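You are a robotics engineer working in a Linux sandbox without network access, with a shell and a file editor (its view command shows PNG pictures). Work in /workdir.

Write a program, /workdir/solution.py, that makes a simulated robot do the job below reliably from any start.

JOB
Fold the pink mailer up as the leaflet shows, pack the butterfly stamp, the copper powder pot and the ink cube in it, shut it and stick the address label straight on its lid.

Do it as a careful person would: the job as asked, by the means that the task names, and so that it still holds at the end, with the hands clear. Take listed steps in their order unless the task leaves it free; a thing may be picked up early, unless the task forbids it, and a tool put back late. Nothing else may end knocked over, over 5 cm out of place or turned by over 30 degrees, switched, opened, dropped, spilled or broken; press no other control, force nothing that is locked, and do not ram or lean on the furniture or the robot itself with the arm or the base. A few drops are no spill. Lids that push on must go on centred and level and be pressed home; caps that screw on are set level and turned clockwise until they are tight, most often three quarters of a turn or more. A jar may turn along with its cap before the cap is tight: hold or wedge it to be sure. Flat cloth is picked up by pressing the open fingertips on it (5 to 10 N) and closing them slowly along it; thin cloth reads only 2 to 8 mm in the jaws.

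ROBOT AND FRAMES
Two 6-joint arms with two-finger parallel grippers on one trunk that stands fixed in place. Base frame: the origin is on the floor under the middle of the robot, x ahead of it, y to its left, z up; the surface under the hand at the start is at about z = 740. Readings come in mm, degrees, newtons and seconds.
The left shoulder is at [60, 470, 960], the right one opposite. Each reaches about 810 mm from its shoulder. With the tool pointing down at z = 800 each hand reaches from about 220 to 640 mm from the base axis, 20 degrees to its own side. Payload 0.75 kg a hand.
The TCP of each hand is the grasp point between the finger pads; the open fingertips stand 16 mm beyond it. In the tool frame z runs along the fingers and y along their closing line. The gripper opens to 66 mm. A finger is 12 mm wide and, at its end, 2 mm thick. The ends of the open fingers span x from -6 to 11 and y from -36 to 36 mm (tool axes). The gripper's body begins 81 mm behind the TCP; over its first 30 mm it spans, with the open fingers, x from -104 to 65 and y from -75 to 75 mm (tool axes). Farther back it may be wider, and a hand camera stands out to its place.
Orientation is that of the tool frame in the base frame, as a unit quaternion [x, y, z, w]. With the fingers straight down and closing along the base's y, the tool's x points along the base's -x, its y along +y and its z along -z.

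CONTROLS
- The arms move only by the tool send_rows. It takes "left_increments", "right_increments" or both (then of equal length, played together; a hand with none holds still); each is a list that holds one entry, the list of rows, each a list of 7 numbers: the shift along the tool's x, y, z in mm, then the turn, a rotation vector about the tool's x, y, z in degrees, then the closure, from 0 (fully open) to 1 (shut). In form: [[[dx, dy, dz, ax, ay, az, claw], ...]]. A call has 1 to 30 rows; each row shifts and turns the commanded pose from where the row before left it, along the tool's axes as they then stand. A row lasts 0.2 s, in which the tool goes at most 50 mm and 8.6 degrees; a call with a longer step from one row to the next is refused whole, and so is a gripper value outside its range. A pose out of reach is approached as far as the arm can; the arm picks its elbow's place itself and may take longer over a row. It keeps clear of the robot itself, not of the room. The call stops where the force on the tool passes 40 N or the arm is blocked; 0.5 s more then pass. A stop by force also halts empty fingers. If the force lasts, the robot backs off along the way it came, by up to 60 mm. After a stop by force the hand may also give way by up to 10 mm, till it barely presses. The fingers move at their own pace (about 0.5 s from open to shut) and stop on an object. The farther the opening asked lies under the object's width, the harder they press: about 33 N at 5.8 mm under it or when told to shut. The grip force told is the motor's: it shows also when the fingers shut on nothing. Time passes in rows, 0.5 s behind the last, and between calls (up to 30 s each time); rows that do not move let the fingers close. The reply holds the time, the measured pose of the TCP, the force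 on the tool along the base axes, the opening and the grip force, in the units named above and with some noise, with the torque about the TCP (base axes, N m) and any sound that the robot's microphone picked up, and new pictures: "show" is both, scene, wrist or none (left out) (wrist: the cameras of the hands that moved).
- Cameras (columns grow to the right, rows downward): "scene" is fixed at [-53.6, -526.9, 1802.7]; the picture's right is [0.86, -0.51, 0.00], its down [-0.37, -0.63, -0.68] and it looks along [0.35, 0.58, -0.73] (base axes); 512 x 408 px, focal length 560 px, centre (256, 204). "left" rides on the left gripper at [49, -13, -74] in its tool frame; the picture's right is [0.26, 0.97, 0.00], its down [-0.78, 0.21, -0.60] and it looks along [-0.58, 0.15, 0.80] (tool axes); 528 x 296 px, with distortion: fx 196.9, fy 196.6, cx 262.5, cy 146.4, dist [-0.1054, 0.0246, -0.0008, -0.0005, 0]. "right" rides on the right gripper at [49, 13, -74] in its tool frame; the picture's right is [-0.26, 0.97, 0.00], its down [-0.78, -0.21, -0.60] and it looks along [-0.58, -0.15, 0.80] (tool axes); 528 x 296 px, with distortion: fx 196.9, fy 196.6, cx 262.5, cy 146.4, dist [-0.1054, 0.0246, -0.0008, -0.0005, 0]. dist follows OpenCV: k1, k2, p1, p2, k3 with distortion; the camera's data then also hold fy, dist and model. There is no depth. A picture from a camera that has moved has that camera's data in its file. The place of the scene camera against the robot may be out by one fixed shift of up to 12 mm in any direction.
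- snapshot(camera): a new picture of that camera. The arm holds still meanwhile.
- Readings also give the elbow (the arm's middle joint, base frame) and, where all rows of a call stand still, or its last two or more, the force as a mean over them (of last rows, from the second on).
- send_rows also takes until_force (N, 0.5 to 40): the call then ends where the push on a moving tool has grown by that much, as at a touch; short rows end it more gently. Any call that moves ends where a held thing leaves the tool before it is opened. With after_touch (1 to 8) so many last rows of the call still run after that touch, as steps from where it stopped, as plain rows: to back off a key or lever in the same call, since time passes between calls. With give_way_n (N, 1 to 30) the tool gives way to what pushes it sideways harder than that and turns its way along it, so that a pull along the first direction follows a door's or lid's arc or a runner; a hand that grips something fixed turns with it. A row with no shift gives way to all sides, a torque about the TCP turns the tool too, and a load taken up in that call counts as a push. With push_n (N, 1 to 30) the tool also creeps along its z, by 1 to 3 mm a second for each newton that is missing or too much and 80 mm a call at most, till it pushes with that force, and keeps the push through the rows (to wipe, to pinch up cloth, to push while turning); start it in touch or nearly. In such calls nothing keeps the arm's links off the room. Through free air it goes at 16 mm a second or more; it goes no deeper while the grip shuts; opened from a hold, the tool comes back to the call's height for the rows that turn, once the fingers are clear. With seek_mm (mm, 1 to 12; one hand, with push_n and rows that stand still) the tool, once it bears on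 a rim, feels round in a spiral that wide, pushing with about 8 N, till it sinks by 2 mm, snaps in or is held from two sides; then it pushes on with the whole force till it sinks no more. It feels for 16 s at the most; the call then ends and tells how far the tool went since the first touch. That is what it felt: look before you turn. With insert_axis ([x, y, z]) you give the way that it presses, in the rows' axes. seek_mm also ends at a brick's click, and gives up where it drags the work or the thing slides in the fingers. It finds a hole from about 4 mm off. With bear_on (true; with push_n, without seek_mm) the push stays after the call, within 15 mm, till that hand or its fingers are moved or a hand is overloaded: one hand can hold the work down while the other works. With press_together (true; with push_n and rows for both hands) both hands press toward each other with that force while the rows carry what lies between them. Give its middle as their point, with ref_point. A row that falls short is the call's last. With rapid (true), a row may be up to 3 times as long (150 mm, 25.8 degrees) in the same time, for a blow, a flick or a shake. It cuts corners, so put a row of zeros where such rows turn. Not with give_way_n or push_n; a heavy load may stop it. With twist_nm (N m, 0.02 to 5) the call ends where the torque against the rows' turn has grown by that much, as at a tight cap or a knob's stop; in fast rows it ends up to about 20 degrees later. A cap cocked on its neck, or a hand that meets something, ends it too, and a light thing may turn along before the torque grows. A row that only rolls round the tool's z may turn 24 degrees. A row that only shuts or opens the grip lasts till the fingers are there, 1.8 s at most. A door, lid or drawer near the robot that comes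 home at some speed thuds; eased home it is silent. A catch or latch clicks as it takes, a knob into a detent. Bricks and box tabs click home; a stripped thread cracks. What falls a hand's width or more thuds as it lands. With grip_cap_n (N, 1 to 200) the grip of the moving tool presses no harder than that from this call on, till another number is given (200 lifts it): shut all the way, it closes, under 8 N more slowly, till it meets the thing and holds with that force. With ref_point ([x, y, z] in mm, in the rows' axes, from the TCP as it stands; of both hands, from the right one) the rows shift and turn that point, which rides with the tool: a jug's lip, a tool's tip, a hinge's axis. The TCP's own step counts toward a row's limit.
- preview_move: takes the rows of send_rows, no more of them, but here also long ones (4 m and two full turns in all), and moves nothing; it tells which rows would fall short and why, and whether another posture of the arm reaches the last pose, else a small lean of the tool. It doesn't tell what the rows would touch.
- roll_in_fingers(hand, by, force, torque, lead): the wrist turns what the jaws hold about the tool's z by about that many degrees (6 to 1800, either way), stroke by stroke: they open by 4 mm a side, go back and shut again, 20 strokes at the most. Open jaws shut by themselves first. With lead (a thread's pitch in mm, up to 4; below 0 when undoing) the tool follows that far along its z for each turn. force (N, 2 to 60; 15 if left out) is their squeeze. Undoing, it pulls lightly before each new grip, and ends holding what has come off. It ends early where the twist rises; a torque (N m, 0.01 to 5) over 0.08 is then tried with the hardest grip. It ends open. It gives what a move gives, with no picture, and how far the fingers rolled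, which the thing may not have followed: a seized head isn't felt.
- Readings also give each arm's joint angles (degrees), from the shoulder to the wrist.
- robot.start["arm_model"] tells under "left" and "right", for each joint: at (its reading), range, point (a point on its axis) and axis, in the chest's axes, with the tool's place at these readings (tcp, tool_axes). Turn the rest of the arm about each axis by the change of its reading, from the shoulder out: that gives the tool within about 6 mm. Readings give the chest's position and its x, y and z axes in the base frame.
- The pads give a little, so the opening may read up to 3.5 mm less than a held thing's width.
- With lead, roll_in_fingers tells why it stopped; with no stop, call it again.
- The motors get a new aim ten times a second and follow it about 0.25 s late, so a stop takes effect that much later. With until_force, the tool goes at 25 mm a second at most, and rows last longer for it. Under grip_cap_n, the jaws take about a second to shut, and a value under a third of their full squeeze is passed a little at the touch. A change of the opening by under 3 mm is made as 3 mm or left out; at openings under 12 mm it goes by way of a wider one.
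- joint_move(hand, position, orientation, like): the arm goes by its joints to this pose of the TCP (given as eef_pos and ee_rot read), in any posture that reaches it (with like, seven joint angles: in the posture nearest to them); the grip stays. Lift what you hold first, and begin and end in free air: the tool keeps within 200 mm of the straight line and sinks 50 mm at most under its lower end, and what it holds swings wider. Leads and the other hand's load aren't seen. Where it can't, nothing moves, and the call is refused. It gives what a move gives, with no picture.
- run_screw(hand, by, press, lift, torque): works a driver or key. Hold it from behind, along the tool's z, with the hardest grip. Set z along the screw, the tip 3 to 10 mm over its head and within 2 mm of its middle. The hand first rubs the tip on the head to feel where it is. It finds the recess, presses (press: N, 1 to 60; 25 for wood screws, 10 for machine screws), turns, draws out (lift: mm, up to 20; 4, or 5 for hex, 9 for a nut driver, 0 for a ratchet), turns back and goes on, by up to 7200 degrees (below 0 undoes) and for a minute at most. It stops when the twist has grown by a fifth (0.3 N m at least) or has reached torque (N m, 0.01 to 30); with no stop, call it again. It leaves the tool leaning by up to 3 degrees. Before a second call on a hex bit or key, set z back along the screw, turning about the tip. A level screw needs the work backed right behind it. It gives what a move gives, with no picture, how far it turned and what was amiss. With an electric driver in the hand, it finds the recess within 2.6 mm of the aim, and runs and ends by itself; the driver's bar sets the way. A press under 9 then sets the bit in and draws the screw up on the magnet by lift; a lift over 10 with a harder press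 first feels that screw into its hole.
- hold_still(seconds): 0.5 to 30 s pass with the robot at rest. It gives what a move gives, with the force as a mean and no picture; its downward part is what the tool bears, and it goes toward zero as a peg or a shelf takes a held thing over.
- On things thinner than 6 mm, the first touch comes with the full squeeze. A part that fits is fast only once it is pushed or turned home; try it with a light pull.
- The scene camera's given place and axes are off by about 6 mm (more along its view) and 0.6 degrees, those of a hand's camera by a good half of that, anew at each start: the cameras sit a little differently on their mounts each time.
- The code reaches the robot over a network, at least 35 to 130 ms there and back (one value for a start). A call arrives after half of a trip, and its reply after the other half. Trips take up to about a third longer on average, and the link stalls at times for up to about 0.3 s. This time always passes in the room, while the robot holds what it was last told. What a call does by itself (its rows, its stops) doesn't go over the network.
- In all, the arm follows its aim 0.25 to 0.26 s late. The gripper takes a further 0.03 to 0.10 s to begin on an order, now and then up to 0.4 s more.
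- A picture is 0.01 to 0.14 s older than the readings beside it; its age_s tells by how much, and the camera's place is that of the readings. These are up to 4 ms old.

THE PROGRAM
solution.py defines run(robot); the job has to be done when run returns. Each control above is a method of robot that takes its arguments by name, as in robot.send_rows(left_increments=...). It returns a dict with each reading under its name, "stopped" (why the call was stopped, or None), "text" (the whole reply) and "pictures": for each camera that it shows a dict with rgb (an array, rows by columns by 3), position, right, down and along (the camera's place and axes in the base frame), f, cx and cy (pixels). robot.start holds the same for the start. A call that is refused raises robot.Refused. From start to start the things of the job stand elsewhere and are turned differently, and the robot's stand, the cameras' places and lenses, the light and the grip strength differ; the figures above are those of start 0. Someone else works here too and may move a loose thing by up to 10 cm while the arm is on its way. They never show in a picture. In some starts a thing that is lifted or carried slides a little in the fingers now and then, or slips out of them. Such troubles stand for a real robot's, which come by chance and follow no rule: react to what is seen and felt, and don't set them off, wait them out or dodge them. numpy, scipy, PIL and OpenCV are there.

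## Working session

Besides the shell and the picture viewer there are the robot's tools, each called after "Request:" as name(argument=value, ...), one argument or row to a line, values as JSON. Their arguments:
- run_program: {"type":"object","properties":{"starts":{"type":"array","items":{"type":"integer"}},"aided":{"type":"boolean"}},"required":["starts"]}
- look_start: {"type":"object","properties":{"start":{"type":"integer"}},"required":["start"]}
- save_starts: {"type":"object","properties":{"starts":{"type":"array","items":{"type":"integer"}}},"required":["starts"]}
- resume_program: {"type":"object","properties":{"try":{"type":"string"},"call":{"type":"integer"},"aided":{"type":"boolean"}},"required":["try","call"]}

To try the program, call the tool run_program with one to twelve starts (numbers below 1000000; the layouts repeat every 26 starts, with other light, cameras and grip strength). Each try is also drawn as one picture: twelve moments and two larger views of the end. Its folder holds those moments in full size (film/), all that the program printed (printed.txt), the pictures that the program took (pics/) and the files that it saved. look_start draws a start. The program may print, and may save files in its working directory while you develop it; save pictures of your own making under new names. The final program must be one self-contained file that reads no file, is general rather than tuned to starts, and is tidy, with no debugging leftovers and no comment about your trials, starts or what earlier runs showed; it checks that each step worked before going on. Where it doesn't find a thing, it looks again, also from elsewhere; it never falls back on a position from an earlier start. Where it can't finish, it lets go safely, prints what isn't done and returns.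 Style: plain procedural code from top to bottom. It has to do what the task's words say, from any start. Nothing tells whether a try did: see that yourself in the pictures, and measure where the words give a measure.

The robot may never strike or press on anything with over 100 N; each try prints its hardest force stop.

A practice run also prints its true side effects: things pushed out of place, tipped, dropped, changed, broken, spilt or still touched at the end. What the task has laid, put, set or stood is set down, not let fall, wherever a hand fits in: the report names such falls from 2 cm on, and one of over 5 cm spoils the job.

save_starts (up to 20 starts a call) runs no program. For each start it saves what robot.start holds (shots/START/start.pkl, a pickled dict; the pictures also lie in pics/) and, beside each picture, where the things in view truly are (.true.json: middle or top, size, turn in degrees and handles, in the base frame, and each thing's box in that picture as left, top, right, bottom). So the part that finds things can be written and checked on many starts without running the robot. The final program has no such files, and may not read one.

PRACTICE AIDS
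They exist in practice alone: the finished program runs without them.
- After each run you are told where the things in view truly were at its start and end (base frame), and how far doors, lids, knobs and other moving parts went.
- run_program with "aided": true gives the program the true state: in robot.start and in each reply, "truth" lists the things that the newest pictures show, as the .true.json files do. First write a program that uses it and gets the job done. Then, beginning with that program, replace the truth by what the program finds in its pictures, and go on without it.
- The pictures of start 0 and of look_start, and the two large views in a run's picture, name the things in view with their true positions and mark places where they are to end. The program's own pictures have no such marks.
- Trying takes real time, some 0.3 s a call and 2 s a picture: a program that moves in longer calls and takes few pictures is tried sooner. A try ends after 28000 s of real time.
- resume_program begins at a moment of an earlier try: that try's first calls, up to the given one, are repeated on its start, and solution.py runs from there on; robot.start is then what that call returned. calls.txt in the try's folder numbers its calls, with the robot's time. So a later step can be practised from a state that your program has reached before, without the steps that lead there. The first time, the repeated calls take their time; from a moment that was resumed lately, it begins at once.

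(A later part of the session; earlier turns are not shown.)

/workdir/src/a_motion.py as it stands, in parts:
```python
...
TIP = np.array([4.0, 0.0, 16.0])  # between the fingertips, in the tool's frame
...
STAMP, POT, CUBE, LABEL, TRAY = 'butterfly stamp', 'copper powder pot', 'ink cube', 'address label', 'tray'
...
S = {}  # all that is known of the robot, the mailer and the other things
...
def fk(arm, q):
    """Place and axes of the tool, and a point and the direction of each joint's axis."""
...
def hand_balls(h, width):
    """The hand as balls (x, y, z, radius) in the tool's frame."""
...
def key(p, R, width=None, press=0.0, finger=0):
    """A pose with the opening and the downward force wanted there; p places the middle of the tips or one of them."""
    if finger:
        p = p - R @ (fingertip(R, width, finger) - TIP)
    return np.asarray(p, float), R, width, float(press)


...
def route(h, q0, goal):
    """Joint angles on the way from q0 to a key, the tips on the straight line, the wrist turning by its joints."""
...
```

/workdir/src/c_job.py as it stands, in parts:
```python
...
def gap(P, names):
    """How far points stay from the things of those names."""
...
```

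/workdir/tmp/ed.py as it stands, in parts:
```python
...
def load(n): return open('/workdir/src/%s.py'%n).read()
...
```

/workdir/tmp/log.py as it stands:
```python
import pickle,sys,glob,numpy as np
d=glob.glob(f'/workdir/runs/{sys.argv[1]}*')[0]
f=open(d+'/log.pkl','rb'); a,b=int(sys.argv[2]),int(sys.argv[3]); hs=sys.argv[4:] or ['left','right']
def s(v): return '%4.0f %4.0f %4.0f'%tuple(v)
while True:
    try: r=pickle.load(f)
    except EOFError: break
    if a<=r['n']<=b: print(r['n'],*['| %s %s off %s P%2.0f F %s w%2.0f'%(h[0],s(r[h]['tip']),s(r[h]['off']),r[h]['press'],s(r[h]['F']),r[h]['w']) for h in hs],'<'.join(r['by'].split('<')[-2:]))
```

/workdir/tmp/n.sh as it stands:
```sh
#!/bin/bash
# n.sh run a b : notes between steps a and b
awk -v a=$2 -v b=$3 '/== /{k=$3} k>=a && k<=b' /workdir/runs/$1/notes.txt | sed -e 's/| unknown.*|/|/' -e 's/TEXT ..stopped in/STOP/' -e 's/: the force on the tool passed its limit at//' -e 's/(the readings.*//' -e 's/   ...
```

Request:
run_program(
  starts=[1003,1011,18,48,4,46],
  aided=true,
)

```text
start 1003: the program ran to its end; ended at 1142 s after 497 calls; force stops 0; side effects: kit box right side is still touched; kit box right inner is still touched; picture: runs/089_start1003/film.png
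truly, at the start (base frame, mm): pink mailer middle [421.0, 45.0, 741.0], turned 79.0 degrees; butterfly stamp middle [502.0, 407.0, 752.0], turned -88.0 degrees; pink mailer inside top [417.0, 45.0, 743.0], turned 79.0 degrees; copper powder pot middle [574.0, 299.0, 758.0], turned -32.0 degrees; ink cube middle [477.0, 340.0, 750.0], turned 164.0 degrees; address label middle [346.0, -294.0, 815.0], turned -66.0 degrees; pink mailer left back ear middle [326.0, -46.0, 741.0], turned to 0.0 degrees (shut 90.0, open 0.0); pink mailer left outer wall middle [399.0, -68.0, 741.0], turned to -0.0 degrees (shut 90.0, open 0.0); pink mailer left wall top middle [394.0, -98.0, 741.0], turned to -0.0 degrees (shut 90.0, open 0.0); pink mailer left inner wall middle [388.0, -126.0, 741.0], turned to 0.0 degrees (shut 90.0, open 0.0); pink mailer left lid wing middle [251.0, -20.0, 741.0], turned to 0.0 degrees (shut 90.0, open 0.0); pink mailer back wall middle [344.0, 60.0, 741.0], turned to -0.0 degrees (shut 90.0, open 0.0); pink mailer left front ear middle [476.0, -75.0, 741.0], turned to -0.0 degrees (shut 90.0, open 0.0); pink mailer lid middle [269.0, 74.0, 741.0], turned to -0.0 degrees (shut 90.0, open 0.0); pink mailer front wall middle [497.0, 30.0, 741.0], turned to 0.0 degrees (shut 90.0, open 0.0); pink mailer right inner wall middle [454.0, 215.0, 741.0], turned to -0.0 degrees (shut 90.0, open 0.0)
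truly, at the end (base frame, mm): pink mailer middle [419.0, -52.0, 741.0], turned -90.0 degrees; butterfly stamp middle [502.0, 407.0, 752.0], turned -88.0 degrees; pink mailer inside top [423.0, -52.0, 743.0], turned -90.0 degrees; copper powder pot middle [574.0, 299.0, 758.0], turned -32.0 degrees; ink cube middle [477.0, 340.0, 750.0], turned 164.0 degrees; address label middle [346.0, -294.0, 815.0], turned -66.0 degrees; pink mailer right front ear middle [390.0, -137.0, 767.0], turned to 89.5 degrees (shut 90.0, open 0.0); pink mailer right inner wall middle [419.0, -134.0, 768.0], turned to 86.2 degrees (shut 90.0, open 0.0); pink mailer right outer wall middle [419.0, -140.0, 768.0], turned to 90.0 degrees (shut 90.0, open 0.0); pink mailer right wall top middle [419.0, -137.0, 794.0], turned to 94.4 degrees (shut 90.0, open 0.0); pink mailer front wall middle [367.0, -52.0, 768.0], turned to 89.9 degrees (shut 90.0, open 0.0); pink mailer right lid wing middle [472.0, -148.0, 845.0], turned to 0.1 degrees (shut 90.0, open 0.0); pink mailer back wall middle [471.0, -52.0, 768.0], turned to 89.2 degrees (shut 90.0, open 0.0); pink mailer lid middle [472.0, -52.0, 844.0], turned to 0.2 degrees (shut 90.0, open 0.0); label feeder middle [380.0, -279.0, 777.0], turned -66.0 degrees; pink mailer left inner wall middle [419.0, 29.0, 768.0], turned to 85.0 degrees (shut 90.0, open 0.0)
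truly, parts that move: pink mailer left back ear turns from 90 (shut) to 0 (open) degrees: 0 at the start, 0 to 172 on the way, 89.4 at the end; pink mailer left outer wall turns from 90 (shut) to 0 (open) degrees: -0 at the start, -0 to 90.5 on the way, 89.5 at the end; pink mailer left wall top turns from 90 (shut) to 0 (open) degrees: -0 at the start, -0 to 99.3 on the way, 94.2 at the end; pink mailer left inner wall turns from 90 (shut) to 0 (open) degrees: 0 at the start, 0 to 107 on the way, 85 at the end; pink mailer left lid wing turns from 90 (shut) to 0 (open) degrees: 0 at the start, 0 to 0.2 on the way, 0.1 at the end; pink mailer back wall turns from 90 (shut) to 0 (open) degrees: -0 at the start, -0 to 89.2 on the way, 89.2 at the end; pink mailer left front ear turns from 90 (shut) to 0 (open) degrees: -0 at the start, -77.5 to 162.5 on the way, 89.4 at the end; pink mailer lid turns from 90 (shut) to 0 (open) degrees: -0 at the start, -0.6 to 2.2 on the way, 0.2 at the end
step 4 (turn the blank) took 7 tries
ended after step 18, call 497, 1420 s real

start 1011: the program ran to its end; ended at 927 s after 458 calls; force stops 0; side effects: kit box right side is still touched; kit box right inner is still touched; picture: runs/089_start1011/film.png
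truly, at the start (base frame, mm): pink mailer middle [332.0, -33.0, 741.0], turned -118.0 degrees; butterfly stamp middle [455.0, 206.0, 752.0], turned 76.0 degrees; pink mailer inside top [335.0, -35.0, 743.0], turned -118.0 degrees; copper powder pot middle [380.0, 243.0, 758.0], turned -6.0 degrees; ink cube middle [293.0, 287.0, 750.0], turned -74.0 degrees; address label middle [508.0, -315.0, 815.0], turned -87.0 degrees; pink mailer right back ear middle [348.0, -164.0, 741.0], turned to 0.0 degrees (shut 90.0, open 0.0); pink mailer right outer wall middle [277.0, -134.0, 741.0], turned to -0.0 degrees (shut 90.0, open 0.0); pink mailer back wall middle [401.0, -71.0, 741.0], turned to -0.0 degrees (shut 90.0, open 0.0); pink mailer right wall top middle [263.0, -161.0, 741.0], turned to -0.0 degrees (shut 90.0, open 0.0); pink mailer right inner wall middle [249.0, -186.0, 741.0], turned to 0.0 degrees (shut 90.0, open 0.0); pink mailer right front ear middle [213.0, -91.0, 741.0], turned to -0.0 degrees (shut 90.0, open 0.0); pink mailer right lid wing middle [422.0, -192.0, 741.0], turned to 0.0 degrees (shut 90.0, open 0.0); pink mailer front wall middle [264.0, 4.0, 741.0], turned to 0.0 degrees (shut 90.0, open 0.0); pink mailer lid middle [468.0, -107.0, 741.0], turned to -0.0 degrees (shut 90.0, open 0.0); pink mailer left back ear middle [450.0, 24.0, 741.0], turned to 0.0 degrees (shut 90.0, open 0.0)
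truly, at the end (base frame, mm): pink mailer middle [404.0, -54.0, 741.0], turned -91.0 degrees; butterfly stamp middle [497.0, 217.0, 752.0], turned 19.0 degrees; pink mailer inside top [408.0, -54.0, 743.0], turned -91.0 degrees; copper powder pot middle [380.0, 243.0, 758.0], turned -6.0 degrees; ink cube middle [293.0, 287.0, 750.0], turned -74.0 degrees; address label middle [508.0, -315.0, 815.0], turned -87.0 degrees; pink mailer right front ear middle [373.0, -139.0, 767.0], turned to 89.6 degrees (shut 90.0, open 0.0); pink mailer right inner wall middle [403.0, -136.0, 770.0], turned to 97.4 degrees (shut 90.0, open 0.0); pink mailer right outer wall middle [403.0, -142.0, 768.0], turned to 90.1 degrees (shut 90.0, open 0.0); pink mailer right wall top middle [403.0, -139.0, 795.0], turned to 83.1 degrees (shut 90.0, open 0.0); pink mailer front wall middle [352.0, -53.0, 768.0], turned to 89.2 degrees (shut 90.0, open 0.0); pink mailer right lid wing middle [456.0, -151.0, 845.0], turned to 0.0 degrees (shut 90.0, open 0.0); pink mailer back wall middle [455.0, -54.0, 768.0], turned to 89.2 degrees (shut 90.0, open 0.0); pink mailer lid middle [457.0, -54.0, 844.0], turned to -0.4 degrees (shut 90.0, open 0.0); pink mailer left inner wall middle [405.0, 28.0, 769.0], turned to 90.1 degrees (shut 90.0, open 0.0); pink mailer left wall top middle [405.0, 31.0, 795.0], turned to 89.1 degrees (shut 90.0, open 0.0)
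truly, parts that move: pink mailer right back ear turns from 90 (shut) to 0 (open) degrees: 0 at the start, 0 to 172 on the way, 90.1 at the end; pink mailer right outer wall turns from 90 (shut) to 0 (open) degrees: -0 at the start, -0 to 90.5 on the way, 90.1 at the end; pink mailer back wall turns from 90 (shut) to 0 (open) degrees: -0 at the start, -0 to 89.2 on the way, 89.2 at the end; pink mailer right wall top turns from 90 (shut) to 0 (open) degrees: -0 at the start, -0 to 99.3 on the way, 83.1 at the end; pink mailer right inner wall turns from 90 (shut) to 0 (open) degrees: 0 at the start, 0 to 107.9 on the way, 97.4 at the end; pink mailer right front ear turns from 90 (shut) to 0 (open) degrees: -0 at the start, -70.3 to 171.2 on the way, 89.6 at the end; pink mailer right lid wing turns from 90 (shut) to 0 (open) degrees: 0 at the start, 0 to 0 on the way, 0 at the end; pink mailer front wall turns from 90 (shut) to 0 (open) degrees: 0 at the start, 0 to 158.9 on the way, 89.2 at the end
step 4 (turn the blank) took 3 tries
ended after step 18, call 458, 1177 s real

start 18: the program ran to its end; ended at 851 s after 417 calls; force stops 0; side effects: kit box right side is still touched; kit box right inner is still touched; picture: runs/089_start18/film.png
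truly, at the start (base frame, mm): pink mailer middle [341.0, 54.0, 741.0], turned -76.0 degrees; butterfly stamp middle [546.0, 306.0, 752.0], turned 96.0 degrees; pink mailer inside top [345.0, 55.0, 743.0], turned -76.0 degrees; copper powder pot middle [276.0, 349.0, 758.0], turned 39.0 degrees; ink cube middle [347.0, 440.0, 750.0], turned 133.0 degrees; address label middle [376.0, -312.0, 815.0], turned -88.0 degrees; pink mailer right outer wall middle [370.0, -57.0, 741.0], turned to -0.0 degrees (shut 90.0, open 0.0); pink mailer right wall top middle [377.0, -86.0, 741.0], turned to -0.0 degrees (shut 90.0, open 0.0); pink mailer right front ear middle [294.0, -69.0, 741.0], turned to -0.0 degrees (shut 90.0, open 0.0); pink mailer right inner wall middle [384.0, -114.0, 741.0], turned to -0.0 degrees (shut 90.0, open 0.0); pink mailer right back ear middle [442.0, -31.0, 741.0], turned to 0.0 degrees (shut 90.0, open 0.0); pink mailer front wall middle [266.0, 35.0, 741.0], turned to 0.0 degrees (shut 90.0, open 0.0); pink mailer back wall middle [417.0, 74.0, 741.0], turned to -0.0 degrees (shut 90.0, open 0.0); pink mailer right lid wing middle [515.0, 0.0, 741.0], turned to 0.0 degrees (shut 90.0, open 0.0); pink mailer lid middle [491.0, 93.0, 741.0], turned to -0.0 degrees (shut 90.0, open 0.0); pink mailer left inner wall middle [298.0, 223.0, 741.0], turned to -0.0 degrees (shut 90.0, open 0.0)
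truly, at the end (base frame, mm): pink mailer middle [399.0, -59.0, 741.0], turned -91.0 degrees; butterfly stamp middle [546.0, 306.0, 752.0], turned 96.0 degrees; pink mailer inside top [403.0, -60.0, 743.0], turned -91.0 degrees; copper powder pot middle [276.0, 349.0, 758.0], turned 39.0 degrees; ink cube middle [347.0, 440.0, 750.0], turned 133.0 degrees; address label middle [376.0, -312.0, 815.0], turned -88.0 degrees; pink mailer right front ear middle [368.0, -144.0, 767.0], turned to 89.5 degrees (shut 90.0, open 0.0); pink mailer right inner wall middle [397.0, -141.0, 770.0], turned to 97.7 degrees (shut 90.0, open 0.0); pink mailer right outer wall middle [397.0, -148.0, 768.0], turned to 89.9 degrees (shut 90.0, open 0.0); pink mailer right wall top middle [397.0, -144.0, 795.0], turned to 82.8 degrees (shut 90.0, open 0.0); pink mailer front wall middle [347.0, -58.0, 768.0], turned to 89.2 degrees (shut 90.0, open 0.0); pink mailer right lid wing middle [450.0, -157.0, 845.0], turned to 0.0 degrees (shut 90.0, open 0.0); pink mailer back wall middle [451.0, -61.0, 768.0], turned to 89.3 degrees (shut 90.0, open 0.0); pink mailer lid middle [452.0, -61.0, 844.0], turned to -0.4 degrees (shut 90.0, open 0.0); pink mailer left inner wall middle [401.0, 22.0, 769.0], turned to 88.9 degrees (shut 90.0, open 0.0); label feeder middle [413.0, -311.0, 777.0], turned -88.0 degrees
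truly, parts that move: pink mailer right outer wall turns from 90 (shut) to 0 (open) degrees: -0 at the start, -0.3 to 90.5 on the way, 89.9 at the end; pink mailer right wall top turns from 90 (shut) to 0 (open) degrees: -0 at the start, -0 to 99 on the way, 82.8 at the end; pink mailer right front ear turns from 90 (shut) to 0 (open) degrees: -0 at the start, -62 to 166.2 on the way, 89.5 at the end; pink mailer right inner wall turns from 90 (shut) to 0 (open) degrees: -0 at the start, -0 to 105.2 on the way, 97.7 at the end; pink mailer right back ear turns from 90 (shut) to 0 (open) degrees: 0 at the start, 0 to 172 on the way, 90.1 at the end; pink mailer front wall turns from 90 (shut) to 0 (open) degrees: 0 at the start, 0 to 156.7 on the way, 89.2 at the end; pink mailer back wall turns from 90 (shut) to 0 (open) degrees: -0 at the start, -0 to 89.3 on the way, 89.3 at the end; pink mailer right lid wing turns from 90 (shut) to 0 (open) degrees: 0 at the start, 0 to 0 on the way, 0 at the end
ended after step 18, call 417, 1090 s real

start 48: the program ran to its end; ended at 903 s after 436 calls; force stops 0; side effects: kit box right side is still touched; kit box right inner is still touched; picture: runs/089_start48/film.png
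truly, at the start (base frame, mm): pink mailer middle [332.0, 89.0, 741.0], turned -122.0 degrees; butterfly stamp middle [531.0, 355.0, 752.0], turned 36.0 degrees; pink mailer inside top [336.0, 87.0, 743.0], turned -122.0 degrees; copper powder pot middle [339.0, 298.0, 758.0], turned -120.0 degrees; ink cube middle [413.0, 411.0, 750.0], turned 118.0 degrees; address label middle [361.0, -252.0, 815.0], turned -82.0 degrees; pink mailer right back ear middle [341.0, -43.0, 741.0], turned to 0.0 degrees (shut 90.0, open 0.0); pink mailer back wall middle [399.0, 48.0, 741.0], turned to -0.0 degrees (shut 90.0, open 0.0); pink mailer right outer wall middle [272.0, -9.0, 741.0], turned to -0.0 degrees (shut 90.0, open 0.0); pink mailer right lid wing middle [413.0, -75.0, 741.0], turned to 0.0 degrees (shut 90.0, open 0.0); pink mailer right wall top middle [256.0, -34.0, 741.0], turned to -0.0 degrees (shut 90.0, open 0.0); pink mailer lid middle [464.0, 7.0, 741.0], turned to -0.0 degrees (shut 90.0, open 0.0); pink mailer right inner wall middle [241.0, -59.0, 741.0], turned to 0.0 degrees (shut 90.0, open 0.0); pink mailer right front ear middle [211.0, 39.0, 741.0], turned to -0.0 degrees (shut 90.0, open 0.0); pink mailer left inner wall middle [424.0, 237.0, 741.0], turned to -0.0 degrees (shut 90.0, open 0.0); pink mailer front wall middle [267.0, 130.0, 741.0], turned to 0.0 degrees (shut 90.0, open 0.0)
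truly, at the end (base frame, mm): pink mailer middle [410.0, -43.0, 741.0], turned -91.0 degrees; butterfly stamp middle [531.0, 355.0, 752.0], turned 36.0 degrees; pink mailer inside top [414.0, -43.0, 743.0], turned -91.0 degrees; copper powder pot middle [337.0, 302.0, 758.0], turned -117.0 degrees; ink cube middle [413.0, 411.0, 750.0], turned 118.0 degrees; address label middle [361.0, -252.0, 815.0], turned -82.0 degrees; pink mailer right front ear middle [379.0, -128.0, 767.0], turned to 89.6 degrees (shut 90.0, open 0.0); pink mailer right inner wall middle [409.0, -125.0, 769.0], turned to 93.7 degrees (shut 90.0, open 0.0); pink mailer right outer wall middle [409.0, -132.0, 768.0], turned to 90.1 degrees (shut 90.0, open 0.0); pink mailer right wall top middle [409.0, -128.0, 795.0], turned to 86.9 degrees (shut 90.0, open 0.0); pink mailer front wall middle [358.0, -43.0, 768.0], turned to 89.2 degrees (shut 90.0, open 0.0); pink mailer right lid wing middle [462.0, -140.0, 845.0], turned to 0.0 degrees (shut 90.0, open 0.0); pink mailer back wall middle [462.0, -44.0, 768.0], turned to 89.4 degrees (shut 90.0, open 0.0); label feeder middle [398.0, -247.0, 777.0], turned -82.0 degrees; pink mailer lid middle [463.0, -44.0, 844.0], turned to -0.4 degrees (shut 90.0, open 0.0); pink mailer left inner wall middle [411.0, 38.0, 770.0], turned to 97.8 degrees (shut 90.0, open 0.0)
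truly, parts that move: pink mailer right back ear turns from 90 (shut) to 0 (open) degrees: 0 at the start, 0 to 172 on the way, 89.4 at the end; pink mailer back wall turns from 90 (shut) to 0 (open) degrees: -0 at the start, -0.1 to 89.6 on the way, 89.4 at the end; pink mailer right outer wall turns from 90 (shut) to 0 (open) degrees: -0 at the start, -0 to 90.5 on the way, 90.1 at the end; pink mailer right lid wing turns from 90 (shut) to 0 (open) degrees: 0 at the start, 0 to 0 on the way, 0 at the end; pink mailer right wall top turns from 90 (shut) to 0 (open) degrees: -0 at the start, -0 to 98.5 on the way, 86.9 at the end; pink mailer lid turns from 90 (shut) to 0 (open) degrees: -0 at the start, -0.5 to 0.1 on the way, -0.4 at the end; pink mailer right inner wall turns from 90 (shut) to 0 (open) degrees: 0 at the start, 0 to 107.4 on the way, 93.7 at the end; pink mailer right front ear turns from 90 (shut) to 0 (open) degrees: -0 at the start, -67.6 to 158.3 on the way, 89.6 at the end
step 4 (turn the blank) took 3 tries
ended after step 18, call 436, 1166 s real

start 4: the program ran to its end; ended at 871 s after 415 calls; force stops 0; side effects: kit box right side is still touched; kit box right inner is still touched; picture: runs/089_start4/film.png
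truly, at the start (base frame, mm): pink mailer middle [389.0, 39.0, 741.0], turned -69.0 degrees; butterfly stamp middle [601.0, 392.0, 752.0], turned 26.0 degrees; pink mailer inside top [393.0, 40.0, 743.0], turned -69.0 degrees; copper powder pot middle [349.0, 332.0, 758.0], turned -75.0 degrees; ink cube middle [505.0, 496.0, 750.0], turned 10.0 degrees; address label middle [425.0, -275.0, 815.0], turned -61.0 degrees; pink mailer front wall middle [317.0, 11.0, 741.0], turned to 0.0 degrees (shut 90.0, open 0.0); pink mailer right front ear middle [356.0, -89.0, 741.0], turned to -0.0 degrees (shut 90.0, open 0.0); pink mailer right outer wall middle [430.0, -69.0, 741.0], turned to -0.0 degrees (shut 90.0, open 0.0); pink mailer left front ear middle [280.0, 111.0, 741.0], turned to -0.0 degrees (shut 90.0, open 0.0); pink mailer left inner wall middle [327.0, 201.0, 741.0], turned to -0.0 degrees (shut 90.0, open 0.0); pink mailer right wall top middle [441.0, -97.0, 741.0], turned to -0.0 degrees (shut 90.0, open 0.0); pink mailer left back ear middle [423.0, 166.0, 741.0], turned to 0.0 degrees (shut 90.0, open 0.0); pink mailer left wall top middle [338.0, 174.0, 741.0], turned to -0.0 degrees (shut 90.0, open 0.0); pink mailer left lid wing middle [500.0, 184.0, 741.0], turned to 0.0 degrees (shut 90.0, open 0.0); pink mailer right inner wall middle [451.0, -124.0, 741.0], turned to -0.0 degrees (shut 90.0, open 0.0)
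truly, at the end (base frame, mm): pink mailer middle [395.0, -39.0, 741.0], turned -91.0 degrees; butterfly stamp middle [601.0, 392.0, 752.0], turned 26.0 degrees; pink mailer inside top [399.0, -39.0, 743.0], turned -91.0 degrees; copper powder pot middle [349.0, 332.0, 758.0], turned -75.0 degrees; ink cube middle [505.0, 496.0, 750.0], turned 10.0 degrees; address label middle [425.0, -275.0, 815.0], turned -61.0 degrees; pink mailer right front ear middle [365.0, -123.0, 767.0], turned to 89.5 degrees (shut 90.0, open 0.0); pink mailer right inner wall middle [394.0, -120.0, 768.0], turned to 86.1 degrees (shut 90.0, open 0.0); pink mailer right outer wall middle [394.0, -127.0, 768.0], turned to 90.0 degrees (shut 90.0, open 0.0); pink mailer right wall top middle [394.0, -123.0, 794.0], turned to 94.5 degrees (shut 90.0, open 0.0); pink mailer front wall middle [344.0, -38.0, 768.0], turned to 90.0 degrees (shut 90.0, open 0.0); pink mailer right lid wing middle [447.0, -135.0, 845.0], turned to 0.0 degrees (shut 90.0, open 0.0); pink mailer back wall middle [447.0, -39.0, 768.0], turned to 89.2 degrees (shut 90.0, open 0.0); pink mailer lid middle [448.0, -39.0, 845.0], turned to -0.3 degrees (shut 90.0, open 0.0); label feeder middle [458.0, -257.0, 777.0], turned -61.0 degrees; pink mailer left inner wall middle [396.0, 43.0, 768.0], turned to 85.7 degrees (shut 90.0, open 0.0)
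truly, parts that move: pink mailer front wall turns from 90 (shut) to 0 (open) degrees: 0 at the start, 0 to 158.5 on the way, 90 at the end; pink mailer right front ear turns from 90 (shut) to 0 (open) degrees: -0 at the start, -70.6 to 172 on the way, 89.5 at the end; pink mailer right outer wall turns from 90 (shut) to 0 (open) degrees: -0 at the start, -0 to 90.5 on the way, 90 at the end; pink mailer left front ear turns from 90 (shut) to 0 (open) degrees: -0 at the start, -70.6 to 165.8 on the way, 89.4 at the end; pink mailer left inner wall turns from 90 (shut) to 0 (open) degrees: -0 at the start, -0 to 107.9 on the way, 85.7 at the end; pink mailer right wall top turns from 90 (shut) to 0 (open) degrees: -0 at the start, -0 to 99.1 on the way, 94.5 at the end; pink mailer left back ear turns from 90 (shut) to 0 (open) degrees: 0 at the start, 0 to 172 on the way, 89.4 at the end; pink mailer left wall top turns from 90 (shut) to 0 (open) degrees: -0 at the start, -0 to 99.5 on the way, 93.5 at the end
ended after step 18, call 415, 1113 s real

start 46: the program ran to its end; ended at 905 s after 422 calls; force stops 0; side effects: kit box right side is still touched; kit box right inner is still touched; picture: runs/089_start46/film.png
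truly, at the start (base frame, mm): pink mailer middle [323.0, 1.0, 741.0], turned -108.0 degrees; butterfly stamp middle [508.0, 224.0, 752.0], turned 14.0 degrees; pink mailer inside top [327.0, -1.0, 743.0], turned -108.0 degrees; copper powder pot middle [314.0, 324.0, 758.0], turned -38.0 degrees; ink cube middle [510.0, 157.0, 750.0], turned -155.0 degrees; address label middle [414.0, -374.0, 815.0], turned -90.0 degrees; pink mailer right back ear middle [363.0, -125.0, 741.0], turned to 0.0 degrees (shut 90.0, open 0.0); pink mailer left inner wall middle [377.0, 166.0, 741.0], turned to -0.0 degrees (shut 90.0, open 0.0); pink mailer right outer wall middle [288.0, -109.0, 741.0], turned to -0.0 degrees (shut 90.0, open 0.0); pink mailer back wall middle [397.0, -23.0, 741.0], turned to -0.0 degrees (shut 90.0, open 0.0); pink mailer left wall top middle [368.0, 138.0, 741.0], turned to -0.0 degrees (shut 90.0, open 0.0); pink mailer right wall top middle [278.0, -137.0, 741.0], turned to -0.0 degrees (shut 90.0, open 0.0); pink mailer left outer wall middle [358.0, 110.0, 741.0], turned to -0.0 degrees (shut 90.0, open 0.0); pink mailer right inner wall middle [269.0, -165.0, 741.0], turned to -0.0 degrees (shut 90.0, open 0.0); pink mailer right lid wing middle [441.0, -139.0, 741.0], turned to 0.0 degrees (shut 90.0, open 0.0); pink mailer left front ear middle [283.0, 126.0, 741.0], turned to -0.0 degrees (shut 90.0, open 0.0)
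truly, at the end (base frame, mm): pink mailer middle [400.0, -54.0, 741.0], turned -91.0 degrees; butterfly stamp middle [508.0, 224.0, 752.0], turned 14.0 degrees; pink mailer inside top [404.0, -54.0, 743.0], turned -91.0 degrees; copper powder pot middle [314.0, 324.0, 758.0], turned -38.0 degrees; ink cube middle [510.0, 157.0, 750.0], turned -155.0 degrees; address label middle [414.0, -374.0, 815.0], turned -90.0 degrees; pink mailer right wall top middle [398.0, -139.0, 794.0], turned to 94.4 degrees (shut 90.0, open 0.0); pink mailer right front ear middle [369.0, -139.0, 767.0], turned to 89.5 degrees (shut 90.0, open 0.0); pink mailer right inner wall middle [398.0, -136.0, 768.0], turned to 86.2 degrees (shut 90.0, open 0.0); pink mailer right outer wall middle [398.0, -143.0, 768.0], turned to 90.0 degrees (shut 90.0, open 0.0); pink mailer front wall middle [348.0, -53.0, 768.0], turned to 90.0 degrees (shut 90.0, open 0.0); pink mailer right lid wing middle [450.0, -152.0, 845.0], turned to 0.0 degrees (shut 90.0, open 0.0); pink mailer back wall middle [452.0, -56.0, 768.0], turned to 89.2 degrees (shut 90.0, open 0.0); pink mailer lid middle [453.0, -56.0, 844.0], turned to 0.1 degrees (shut 90.0, open 0.0); pink mailer left inner wall middle [402.0, 27.0, 770.0], turned to 98.0 degrees (shut 90.0, open 0.0); pink mailer left wall top middle [402.0, 31.0, 795.0], turned to 81.2 degrees (shut 90.0, open 0.0)
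truly, parts that move: pink mailer right back ear turns from 90 (shut) to 0 (open) degrees: 0 at the start, 0 to 172 on the way, 89.4 at the end; pink mailer left inner wall turns from 90 (shut) to 0 (open) degrees: -0 at the start, -0.1 to 106.2 on the way, 98 at the end; pink mailer right outer wall turns from 90 (shut) to 0 (open) degrees: -0 at the start, -0 to 90.5 on the way, 90 at the end; pink mailer back wall turns from 90 (shut) to 0 (open) degrees: -0 at the start, -0 to 89.8 on the way, 89.2 at the end; pink mailer left wall top turns from 90 (shut) to 0 (open) degrees: -0 at the start, -0 to 99.5 on the way, 81.2 at the end; pink mailer right wall top turns from 90 (shut) to 0 (open) degrees: -0 at the start, -0 to 99.1 on the way, 94.4 at the end; pink mailer left outer wall turns from 90 (shut) to 0 (open) degrees: -0 at the start, -0 to 90.5 on the way, 89.5 at the end; pink mailer right inner wall turns from 90 (shut) to 0 (open) degrees: -0 at the start, -0 to 105.1 on the way, 86.2 at the end
ended after step 18, call 422, 1159 s real
```

```bash
cd /workdir; for r in 089_start1003 089_start1011 089_start18 089_start48 089_start4 089_start46; do echo "# $r"; tmp/n.sh $r 13 14 260 | grep -E 'probe (70|118|backed|pinch)|_side|STOP' | sed -e 's/[LR][fb]e=[0-9]* //g' -e 's/| moved.*err \[[^]]*\]//' -e 's/| [a-z]*_side.*//' -e 's/Rout~.*Rin~[-0-9]*//' -e 's/ r off.*//'| cut -c1-130; done
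```

```text
# 089_start1003
 368 [410 112 -89] B=83 F=90   B~83 F~89 
 382 probe 70 [-3 2 -3] Rin=6 Rtop=78 Rout=79 F=89 B=85 | l off [-3 -0 -1] w1.9
 387 probe 118 [-3 2 -3] Rin=27 Rtop=99 Rout=90 F=89 B=88 | l off [-4 -0 -1] w1.9
 391 [405 114 -91] B=88 F=89   B~89 F~90 
 394 [404 113 -91] B=84 F=89   B~85 F~90 
 403 probe backed [-2 -0 -1] Rtop=98 Rin=20 Rout=90 B=88 | l off [-2 -3 -1] w1.9
 404 STOP row 12 (right hand): the held thing left the tool; the commanded pose is now the measured one']
 410 probe pinch [ 0 2 -1] Rin=108 Rout=90 Rtop=73 B=88 | l off [-3 -1 -1] w1.9
 427 [420 100 -81] B=87 F=90   B~87 F~90 
# 089_start1011
 330 [361 7 -90] B=84 F=89   B~84 F~89 
 344 probe 70 [-2 2 -2] Rin=7 Rtop=83 Rout=77 F=89 B=85 | l off [-2 3 -1] w1.8
 349 probe 118 [-2 2 -2] Rin=34 Rtop=99 Rout=90 F=89 B=89 | l off [-2 3 -1] w1.8
 353 [359 8 -92] B=89 F=89   B~89 F~90 
 356 [359 7 -92] B=84 F=89   B~85 F~90 
 366 probe backed [ 0 2 -0] Rtop=96 Rin=22 Rout=90 B=88 | l off [-2 3 -1] w1.8
 367 STOP row 12 (right hand): the held thing left the tool; the commanded pose is now the measured one']
 373 probe pinch [ 2 2 -1] Rin=108 Rout=90 Rtop=72 B=88 | l off [-1 7 0] w1.8
 389 [376 -6 -82] B=87 F=88   B~87 F~90 
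# 089_start18
 294 [408 67 -86] B=83 F=89   B~83 F~89 
 307 probe 70 [-4 3 -2] Rin=7 Rtop=82 Rout=78 B=85 | l off [-7 -5 0] w2.0
 312 probe 118 [-4 3 -2] Rin=31 Rtop=99 Rout=90 F=88 B=88 | l off [-7 -5 -0] w2.0
 316 [405 69 -88] B=88 F=88   B~89 F~89 
 319 [405 69 -88] B=84 F=88   B~84 F~90 
 327 probe backed [-1 0 -1] Rtop=90 Rin=21 Rout=90 B=89 | l off [-6 -5 -0] w2.0
 332 probe pinch [-1 1 -1] Rout=90 Rin=105 Rtop=75 B=89 | l off [-7 -5 -0] w2.0
 349 [405 69 -88] B=89 F=89   B~89 F~90 
# 089_start48
 310 [420 121 -88] B=82 F=89   B~82 F~89 
 324 probe 70 [-5 1 -2] Rin=5 Rtop=75 Rout=77 B=85 | l off [-3 -1 -1] w1.7
 329 probe 118 [-5 1 -2] Rin=36 Rtop=98 Rout=90 B=89 | l off [-3 -1 -1] w1.7
 333 [415 121 -90] B=89 F=86   B~89 F~89 
 336 [415 121 -90] B=85 F=86   B~85 F~89 
 344 probe backed [ 1 2 -0] Rtop=94 Rin=24 Rout=90 B=88 | l off [-3 -2 -1] w1.7
 349 probe pinch [2 2 1] Rout=90 Rin=107 Rtop=73 B=88 | l off [-3 -2 -1] w1.7
 365 [414 119 -90] B=90 F=89   B~90 F~89 
# 089_start4
 291 [415 88 -87] B=83 F=89   B~83 F~90 
 303 probe 70 [-2 1 -2] Rin=7 Rtop=74 Rout=81 F=89 B=85 | l off [-4 -5 -2] w1.8
 308 probe 118 [-2 1 -2] Rin=25 Rtop=98 Rout=89 F=89 B=88 | l off [-4 -4 -1] w1.8
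 312 [410 88 -89] B=88 F=89   B~89 F~90 
 315 [410 87 -89] B=84 F=89   B~85 F~90 
 324 probe backed [ 1 1 -1] Rtop=98 Rin=16 Rout=90 B=88 | l off [-3 -5 -2] w1.8
 329 probe pinch [ 1 2 -1] Rin=105 Rout=90 Rtop=75 B=88 | l off [-4 -5 -2] w1.8
 345 [409 89 -89] B=88 F=89   B~89 F~90 
# 089_start46
 294 [390 34 -86] B=84 F=90   B~84 F~89 
 308 probe 70 [-3 3 -2] Rin=6 Rtop=80 Rout=76 B=85 | l off [ 1 -1 5] w1.6
 313 probe 118 [-4 3 -2] Rin=31 Rtop=99 Rout=90 F=90 B=89 | l off [ 0 -2 5] w1.6
 317 [388 36 -88] B=89 F=90 Rin=13  Rout~50 Rtop~49 B~89 F~89 
 320 [388 37 -88] B=85 F=90 Rin=13  Rout~50 Rtop~48 B~85 F~89 
 330 probe backed [0 1 0] Rtop=94 Rin=20 Rout=90 B=89 | l off [-1 -2 4] w1.6
 335 probe pinch [0 1 1] Rin=105 Rout=90 Rtop=76 B=89 | l off [-2 -2 4] w1.6
 352 [390 37 -86] B=90 F=90 Rin=85  Rout~88 Rtop~90 B~90 F~89 
```

```bash
cd /workdir && tmp/n.sh 089_start1011 14 16 260 | cut -c1-200 | head -24; python3 tmp/log.py 089_start1011 364 390 right | cut -c1-170;  python3 tmp/log.py 089_start1011 364 390 left | cut -c1-60
```

```text
 353 == 14 roll the right side over
 356 [359 7 -92] Lbe=93 Lfe=86 B=84 F=89 | moved [-0 -1 0] err [-0 -2 0.1] Rout~51 Rtop~49 Rin~18 B~85 F~90 | roll_side:1797
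 363 probe over [ 0 2 -0] Lbe=92 Rtop=82 Rin=18 Rfe=89 Rout=83 Lfe=86 Rbe=89 B=85 | l off [-2 2 -2] w1.8 r off [-1 -0 -1] w50.8 
 366 probe backed [ 0 2 -0] Lbe=93 Rtop=96 Rin=22 Rout=90 Rfe=90 Rbe=90 Lfe=86 B=88 | l off [-2 3 -1] w1.8 r off [ 2 3 -2] w36.3 
 367 STOP row 12 (right hand): the held thing left the tool; the commanded pose is now the measured one']
 370 probe curl [ 1 2 -0] Lbe=94 Rin=54 Rout=90 Rfe=90 Rtop=99 Rbe=90 Lfe=86 B=87 | l off [-2 5 -1] w1.8 r off [-4 2 4] w29.9 
 373 probe pinch [ 2 2 -1] Rin=108 Rout=90 Lbe=95 Rfe=90 Rtop=72 Rbe=90 Lfe=86 B=88 | l off [-1 7 0] w1.8 r off [ 2 5 -1] w8.3 
 380 probe free [-1 -1 -2] Lbe=95 Rtop=78 Rin=101 Rout=90 Lfe=86 Rbe=89 Rfe=89 B=88 | l off [3 5 1] w1.8 r off [ 0 1 -2] w32.7 
 383 TEXT ['heard: click']
 389 [376 -6 -82] Lbe=83 Lfe=86 B=87 F=88 | moved [ 17 -14 10] err [ 1 -1 -0.2] Rout~88 Rtop~90 Rin~90 B~87 F~90 | roll_side:1827
 389 == 15 latch the right side
 396 [376 -8 -82] Lfe=86 Rtop=82 Lbe=82 Rin=98 B=87 | moved [ 0 -2 -0] err [ 0 -0 0] | latch_side:1852
 396 == 16 crease the left side
 407 [400 -50 -90] Rin=98 Rout=90 Rtop=82 F=89 B=87 Lfe=86 Lbe=82 | moved [-0 -0 -0] err [-0 1 0.3] Lout~3 Ltop~-1 Lin~-1 | crease_side:1754
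 413 probe heeled [ 0 -3 -0] Rin=98 Rout=90 Rtop=82 Lfe=86 F=89 Lbe=82 B=93 T=6 | l off [ 2 -1 1] w65.8 r off [ 1 -1 -2] w8.5 
 417 probe up [ 0 -2 -0] Rin=98 Rout=90 Rtop=83 Lin=4 Ltop=5 Lfe=89 Lout=86 F=89 Lbe=89 B=87 | l off [1 4 3] w66.0 r off [ 1 -1 -2] w8.5 
 419 probe 70 [ 0 -2 -0] Rin=98 Rout=90 Rtop=83 Lin=8 Ltop=79 Lfe=88 Lout=78 F=89 Lbe=90 B=87 | l off [-0 3 -3] w58.4 r off [ 1 -1 -2] w8.5 
 421 probe 76 [ 0 -2 -0] Rin=98 Rout=90 Rtop=83 Lin=8 Ltop=86 F=89 Lfe=90 Lout=90 Lbe=90 B=87 | l off [2 3 3] w34.7 r off [ 1 -1 -2] w8.5 
 423 probe 118 [ 0 -2 -0] Rin=98 Rout=90 Rtop=83 Lin=26 Ltop=98 Lfe=89 Lout=89 F=89 Lbe=90 B=87 | l off [4 3 5] w10.1 r off [ 1 -1 -3] w8.5 
 427 [400 -50 -91] Rin=98 Rout=90 Rtop=83 F=89 B=87 Lin=10 Lfe=86 Lbe=89 | moved [ 0 0 -0] err [-0 2 -0] Lout~50 Ltop~48 Lin~16 | crease_side:1773
364 | r   80  -11   53 off   -1   -1   -2 P 0 F    6   -4    5 w51 square_back_wall<roll_side:1810
365 | r   69   -8   39 off    2    3   -2 P 0 F   13   -4    7 w36 glide<roll_side:1811
367 | r   72   -5   15 off   -4    1    4 P 0 F   -1    1    1 w30 glide<roll_side:1813
368 | r   72   -5   15 off   -4    1    4 P 0 F   -0   -0    2 w30 glide<roll_side:1813
369 | r   72   -4   15 off   -4    2    4 P 0 F    2   -6   16 w30 glide<roll_side:1813
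371 | r   82   -3   15 off    2    5   -1 P 0 F   17   -5   11 w 8 glide<roll_side:1817
372 | r   82   -3   15 off    2    5   -1 P 0 F   15   -6   10 w 8 grip<roll_side:1819
374 | r   82   -3   15 off    2    5   -1 P 0 F   12   -4   11 w 9 press_side<roll_side:1825
375 | r   82   -3   15 off    0    0    0 P10 F    8   -6   22 w 8 press_side<roll_side:1825
376 | r   82   -3   15 off   -0    1    0 P18 F    2   -4   36 w 8 press_side<roll_side:1825
377 | r   82   -1   16 off    0    2    1 P 0 F   11   -6    2 w 8 press_side<roll_side:1825
378 | r   81    3   18 off   -1    5    3 P 0 F    5   -2    0 w33 press_side<roll_side:1825
379 | r   83    2   66 off    1    5   -9 P 0 F    0   -0   -6 w33 press_side<roll_side:1825
381 | r   81  -16   67 off    0   -1   -2 P 0 F   -8    3   -4 w 5 press_side<roll_side:1825
382 | r   80  -15   70 off   -1    1    1 P 0 F    1   -1   -6 w 5 press_side<roll_side:1825
383 | r   84  -17   58 off    4   -1    1 P13 F   -2    2   20 w 6 press_side<roll_side:1825
384 | r   84  -17   58 off    4   -1    1 P22 F   -4    3   31 w 6 press_side<roll_side:1825
385 | r   80  -17   75 off   -0   -1    0 P 0 F    1    0   -7 w 5 press_side<roll_side:1825
386 | r   80  -17   90 off   -0   -1   -0 P 0 F    1    0   -6 w 5 look<roll_side:1827
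387 | r  156  -75  201 off    4   -1    1 P 0 F   -7    4   -2 w66 look<roll_side:1827
390 | r  125 -117  201 off    1   -0    0 P 0 F   -5    4   -3 w66 let_go<latch_side:1851
364 | l  -86   41   31 off   -2    3   -1 P11 F    1   -0   
365 | l  -86   41   31 off   -2    3   -1 P11 F   -0   -0   
367 | l  -86   41   31 off   -2    3   -1 P11 F   -3   -2   
368 | l  -85   43   31 off   -1    5   -1 P 8 F   -9   -4   
369 | l  -86   43   32 off   -2    5   -1 P 8 F   -9   -4   
371 | l  -85   45   32 off   -2    7   -0 P 8 F   -8   -2   
372 | l  -85   45   32 off   -1    7    0 P 8 F   -8   -3   
374 | l  -85   45   32 off   -1    7    0 P 8 F   -9   -1   
375 | l  -85   46   32 off   -1    7    0 P 8 F   -7   -1   
376 | l  -85   46   32 off   -1    8    0 P 8 F   -7   -0   
377 | l  -86   47   32 off   -2    9    0 P 8 F   -8   -0   
378 | l  -82   44   33 off    2    5    1 P 8 F   -3   -2   
379 | l  -81   44   33 off    3    5    1 P 8 F   -2   -2   
381 | l  -81   44   33 off    3    5    1 P 8 F   -2   -1   
382 | l  -81   44   33 off    3    5    1 P 8 F   -2   -1   
383 | l  -80   43   33 off    3    5    1 P 8 F   -2    1   
384 | l  -81   44   33 off    3    5    1 P 8 F   -3   -1   
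385 | l  -80   43   33 off    3    5    1 P 8 F   -1   -0   
386 | l  -80   43   33 off    4    5    1 P 8 F   -1   -0   
387 | l  -79   43   33 off    5    4    1 P 8 F    1   -0   
390 | l  -85   42   34 off    7    4    2 P 0 F   -3   -1   
```

```bash
cd /workdir && python3 tmp/log.py 089_start1011 364 396 left | cut -c1-100; python3 tmp/log.py 089_start1003 401 428 left | cut -c1-100; grep -n "left the tool" runs/089_start1011/*.txt | cut -c1-400; sed -n 365,369p runs/089_start1011/calls.txt | cut -c1-300
```

```text
364 | l  -86   41   31 off   -2    3   -1 P11 F    1   -0   14 w 2 square_back_wall<roll_side:1810
365 | l  -86   41   31 off   -2    3   -1 P11 F   -0   -0   15 w 2 glide<roll_side:1811
367 | l  -86   41   31 off   -2    3   -1 P11 F   -3   -2    4 w 2 glide<roll_side:1813
368 | l  -85   43   31 off   -1    5   -1 P 8 F   -9   -4    2 w 2 glide<roll_side:1813
369 | l  -86   43   32 off   -2    5   -1 P 8 F   -9   -4    1 w 2 glide<roll_side:1813
371 | l  -85   45   32 off   -2    7   -0 P 8 F   -8   -2    2 w 2 glide<roll_side:1817
372 | l  -85   45   32 off   -1    7    0 P 8 F   -8   -3    1 w 2 grip<roll_side:1819
374 | l  -85   45   32 off   -1    7    0 P 8 F   -9   -1    0 w 2 press_side<roll_side:1825
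375 | l  -85   46   32 off   -1    7    0 P 8 F   -7   -1    3 w 2 press_side<roll_side:1825
376 | l  -85   46   32 off   -1    8    0 P 8 F   -7   -0   -1 w 2 press_side<roll_side:1825
377 | l  -86   47   32 off   -2    9    0 P 8 F   -8   -0    4 w 2 press_side<roll_side:1825
378 | l  -82   44   33 off    2    5    1 P 8 F   -3   -2    2 w 2 press_side<roll_side:1825
379 | l  -81   44   33 off    3    5    1 P 8 F   -2   -2    1 w 2 press_side<roll_side:1825
381 | l  -81   44   33 off    3    5    1 P 8 F   -2   -1    1 w 2 press_side<roll_side:1825
382 | l  -81   44   33 off    3    5    1 P 8 F   -2   -1    0 w 2 press_side<roll_side:1825
383 | l  -80   43   33 off    3    5    1 P 8 F   -2    1   -0 w 2 press_side<roll_side:1825
384 | l  -81   44   33 off    3    5    1 P 8 F   -3   -1   -1 w 2 press_side<roll_side:1825
385 | l  -80   43   33 off    3    5    1 P 8 F   -1   -0   -0 w 2 press_side<roll_side:1825
386 | l  -80   43   33 off    4    5    1 P 8 F   -1   -0    0 w 2 look<roll_side:1827
387 | l  -79   43   33 off    5    4    1 P 8 F    1   -0    1 w 2 look<roll_side:1827
390 | l  -85   42   34 off    7    4    2 P 0 F   -3   -1   -5 w 2 let_go<latch_side:1851
391 | l  -84   42   35 off    7    5    3 P 0 F   -1   -1   -4 w22 let_go<latch_side:1851
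392 | l  -88   34   37 off    5    4   -4 P 0 F   10    5   -7 w22 let_go<latch_side:1851
393 | l  -87   33   87 off    6    3   -3 P 0 F   -0    1   -7 w22 look<latch_side:1852
394 | l -161  -57  201 off   -1    1    1 P 0 F    7    4   -3 w66 look<latch_side:1852
401 | l  -82   39   31 off   -1   -3   -1 P11 F   -0   -1   12 w 2 square_back_wall<roll_side:1810
402 | l  -83   39   31 off   -2   -3   -1 P11 F   -1   -1   12 w 2 glide<roll_side:1811
404 | l  -83   40   31 off   -2   -3   -1 P11 F   -1    1    2 w 2 glide<roll_side:1813
405 | l  -82   40   30 off   -1   -3   -1 P 8 F    0   -0   -1 w 2 glide<roll_side:1813
406 | l  -82   40   31 off   -1   -2   -1 P 8 F   -2    1   -2 w 2 glide<roll_side:1813
408 | l  -84   42   31 off   -3   -1   -1 P 8 F   -3    2   -2 w 2 glide<roll_side:1817
409 | l  -84   42   31 off   -3   -1   -1 P 8 F   -3    1   -1 w 2 grip<roll_side:1819
411 | l  -84   42   31 off   -4   -1   -1 P 8 F   -4    2   -2 w 2 press_side<roll_side:1825
412 | l  -85   42   31 off   -4   -1   -1 P 8 F   -4    0   -2 w 2 press_side<roll_side:1825
413 | l  -85   42   31 off   -4   -1   -1 P 8 F   -4    1   -2 w 2 press_side<roll_side:1825
414 | l  -85   42   31 off   -4   -0   -1 P 8 F   -5   -0    2 w 2 press_side<roll_side:1825
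415 | l  -81   41   31 off   -0   -2   -0 P 8 F   -1   -1   -1 w 2 press_side<roll_side:1825
416 | l  -80   41   32 off    1   -2    0 P 8 F   -1   -1    0 w 2 press_side<roll_side:1825
418 | l  -80   41   32 off    1   -2    0 P 8 F   -0   -1    0 w 2 press_side<roll_side:1825
419 | l  -80   41   32 off    1   -2    0 P 8 F   -0   -1    0 w 2 press_side<roll_side:1825
420 | l  -80   41   32 off    1   -2    0 P 8 F   -1   -0   -1 w 2 press_side<roll_side:1825
421 | l  -79   41   32 off    2   -2    1 P 8 F   -1    1   -1 w 2 press_side<roll_side:1825
422 | l  -79   41   32 off    2   -2    1 P 8 F    0    0   -1 w 2 press_side<roll_side:1825
423 | l  -79   41   32 off    2   -2    1 P 8 F    0   -0   -0 w 2 press_side<roll_side:1825
424 | l  -79   41   32 off    2   -2    1 P 8 F    1   -0   -1 w 2 look<roll_side:1827
425 | l  -79   41   32 off    2   -2    1 P 8 F   -0   -0   -2 w 2 look<roll_side:1827
428 | l  -85   41   33 off    2   -1    2 P 0 F   -3   -1   -5 w 2 let_go<latch_side:1851
runs/089_start1011/notes.txt:76: 367 TEXT ['stopped in row 12 (right hand): the held thing left the tool; the commanded pose is now the measured one']
365 773.8 s send_rows
366 773.9 s snapshot
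367 777.8 s send_rows
368 778.9 s send_rows
369 779.6 s send_rows
```

```bash
cd /workdir && cat > tmp/brush.py <<'EOF'
import pickle, sys, numpy as np
g = {}
exec(open('/workdir/src/a_motion.py').read() + open('/workdir/src/b_vision.py').read() + open('/workdir/src/c_job.py').read(), g)
globals().update(g)
np.set_printoptions(precision=0, suppress=True, linewidth=200)
for run in sys.argv[1:]:
    d = pickle.load(open('/workdir/runs/%s/ck_13.pkl' % run, 'rb'))
    S.clear(); S.update(d['S'])
    f = open('/workdir/runs/%s/log.pkl' % run, 'rb'); L = []
    while True:
        try: L.append(pickle.load(f))
        except EOFError: break
    h = 'right'
    for a, b in zip(L, L[1:]):
        if 'look<roll_side' in b['by'] and np.linalg.norm(a[h]['tip'] - b[h]['tip']) > 50:
            arm = S[h]
            p1, R1 = fk(arm, b[h]['aim'] + arm['zero'])[:2]
            way = route(h, a[h]['aim'] + arm['zero'], key(p1 + R1 @ TIP, R1))
            out = []
            for q in [a[h]['aim'] + arm['zero']] + way[:-3]:
                p, R = fk(arm, q)[:2]
                B = hand_balls(h, 30)
                G = gap(p + B[:, :3] @ R.T, [TRAY]) - B[:, 3]
                out.append('%.0f(%d)' % (G.min(), G.argmin()))
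            print(run, b['n'], np.degrees(a[h]['q']), np.degrees(b[h]['q']), ' '.join(out))
            break
EOF
python3 tmp/brush.py 089_start1003 089_start1011 089_start18 089_start48 089_start4 089_start46
```

```text
089_start1003 425 [ 66.  50.  58. -31.  64.  78.] [58. 21. 83.  1. 61. -3.] 33(4) 42(4) 51(12) 57(12) 61(16) 61(16) 61(16) 61(16) 61(16) 61(16) 61(16) 61(16) 61(16)
089_start1011 387 [ 67.  29.  98. -41.  49.  92.] [ 56.   1. 111.  -1.  55.  -5.] 33(4) 41(4) 48(4) 55(12) 60(12) 61(16) 61(16) 61(16) 61(16) 61(16) 61(16) 61(16) 61(16) 61(16) 61(16)
089_start18 347 [ 63.  40.  77. -36.  55.  80.] [56. 14. 93. -1. 61. -4.] 33(4) 41(4) 50(4) 57(12) 61(16) 61(16) 61(16) 61(16) 61(16) 61(16) 61(16) 61(16) 61(16) 61(16)
089_start48 363 [ 68.  53.  52. -34.  63.  78.] [61. 22. 77. -5. 61.  0.] 33(4) 42(4) 51(4) 58(12) 61(16) 61(16) 61(16) 61(16) 61(16) 61(16) 61(16) 61(16) 61(16)
089_start4 343 [ 64.  44.  68. -29.  57.  75.] [56. 17. 88.  3. 59. -7.] 33(4) 42(4) 51(4) 59(12) 61(16) 61(16) 61(16) 61(16) 61(16) 61(16) 61(16) 61(16) 61(16)
089_start46 350 [ 63.  33.  88. -35.  50.  86.] [ 54.   7. 102.   2.  57.  -3.] 33(4) 41(4) 49(4) 58(4) 61(16) 61(16) 61(16) 61(16) 61(16) 61(16) 61(16) 61(16) 61(16) 61(16)
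```

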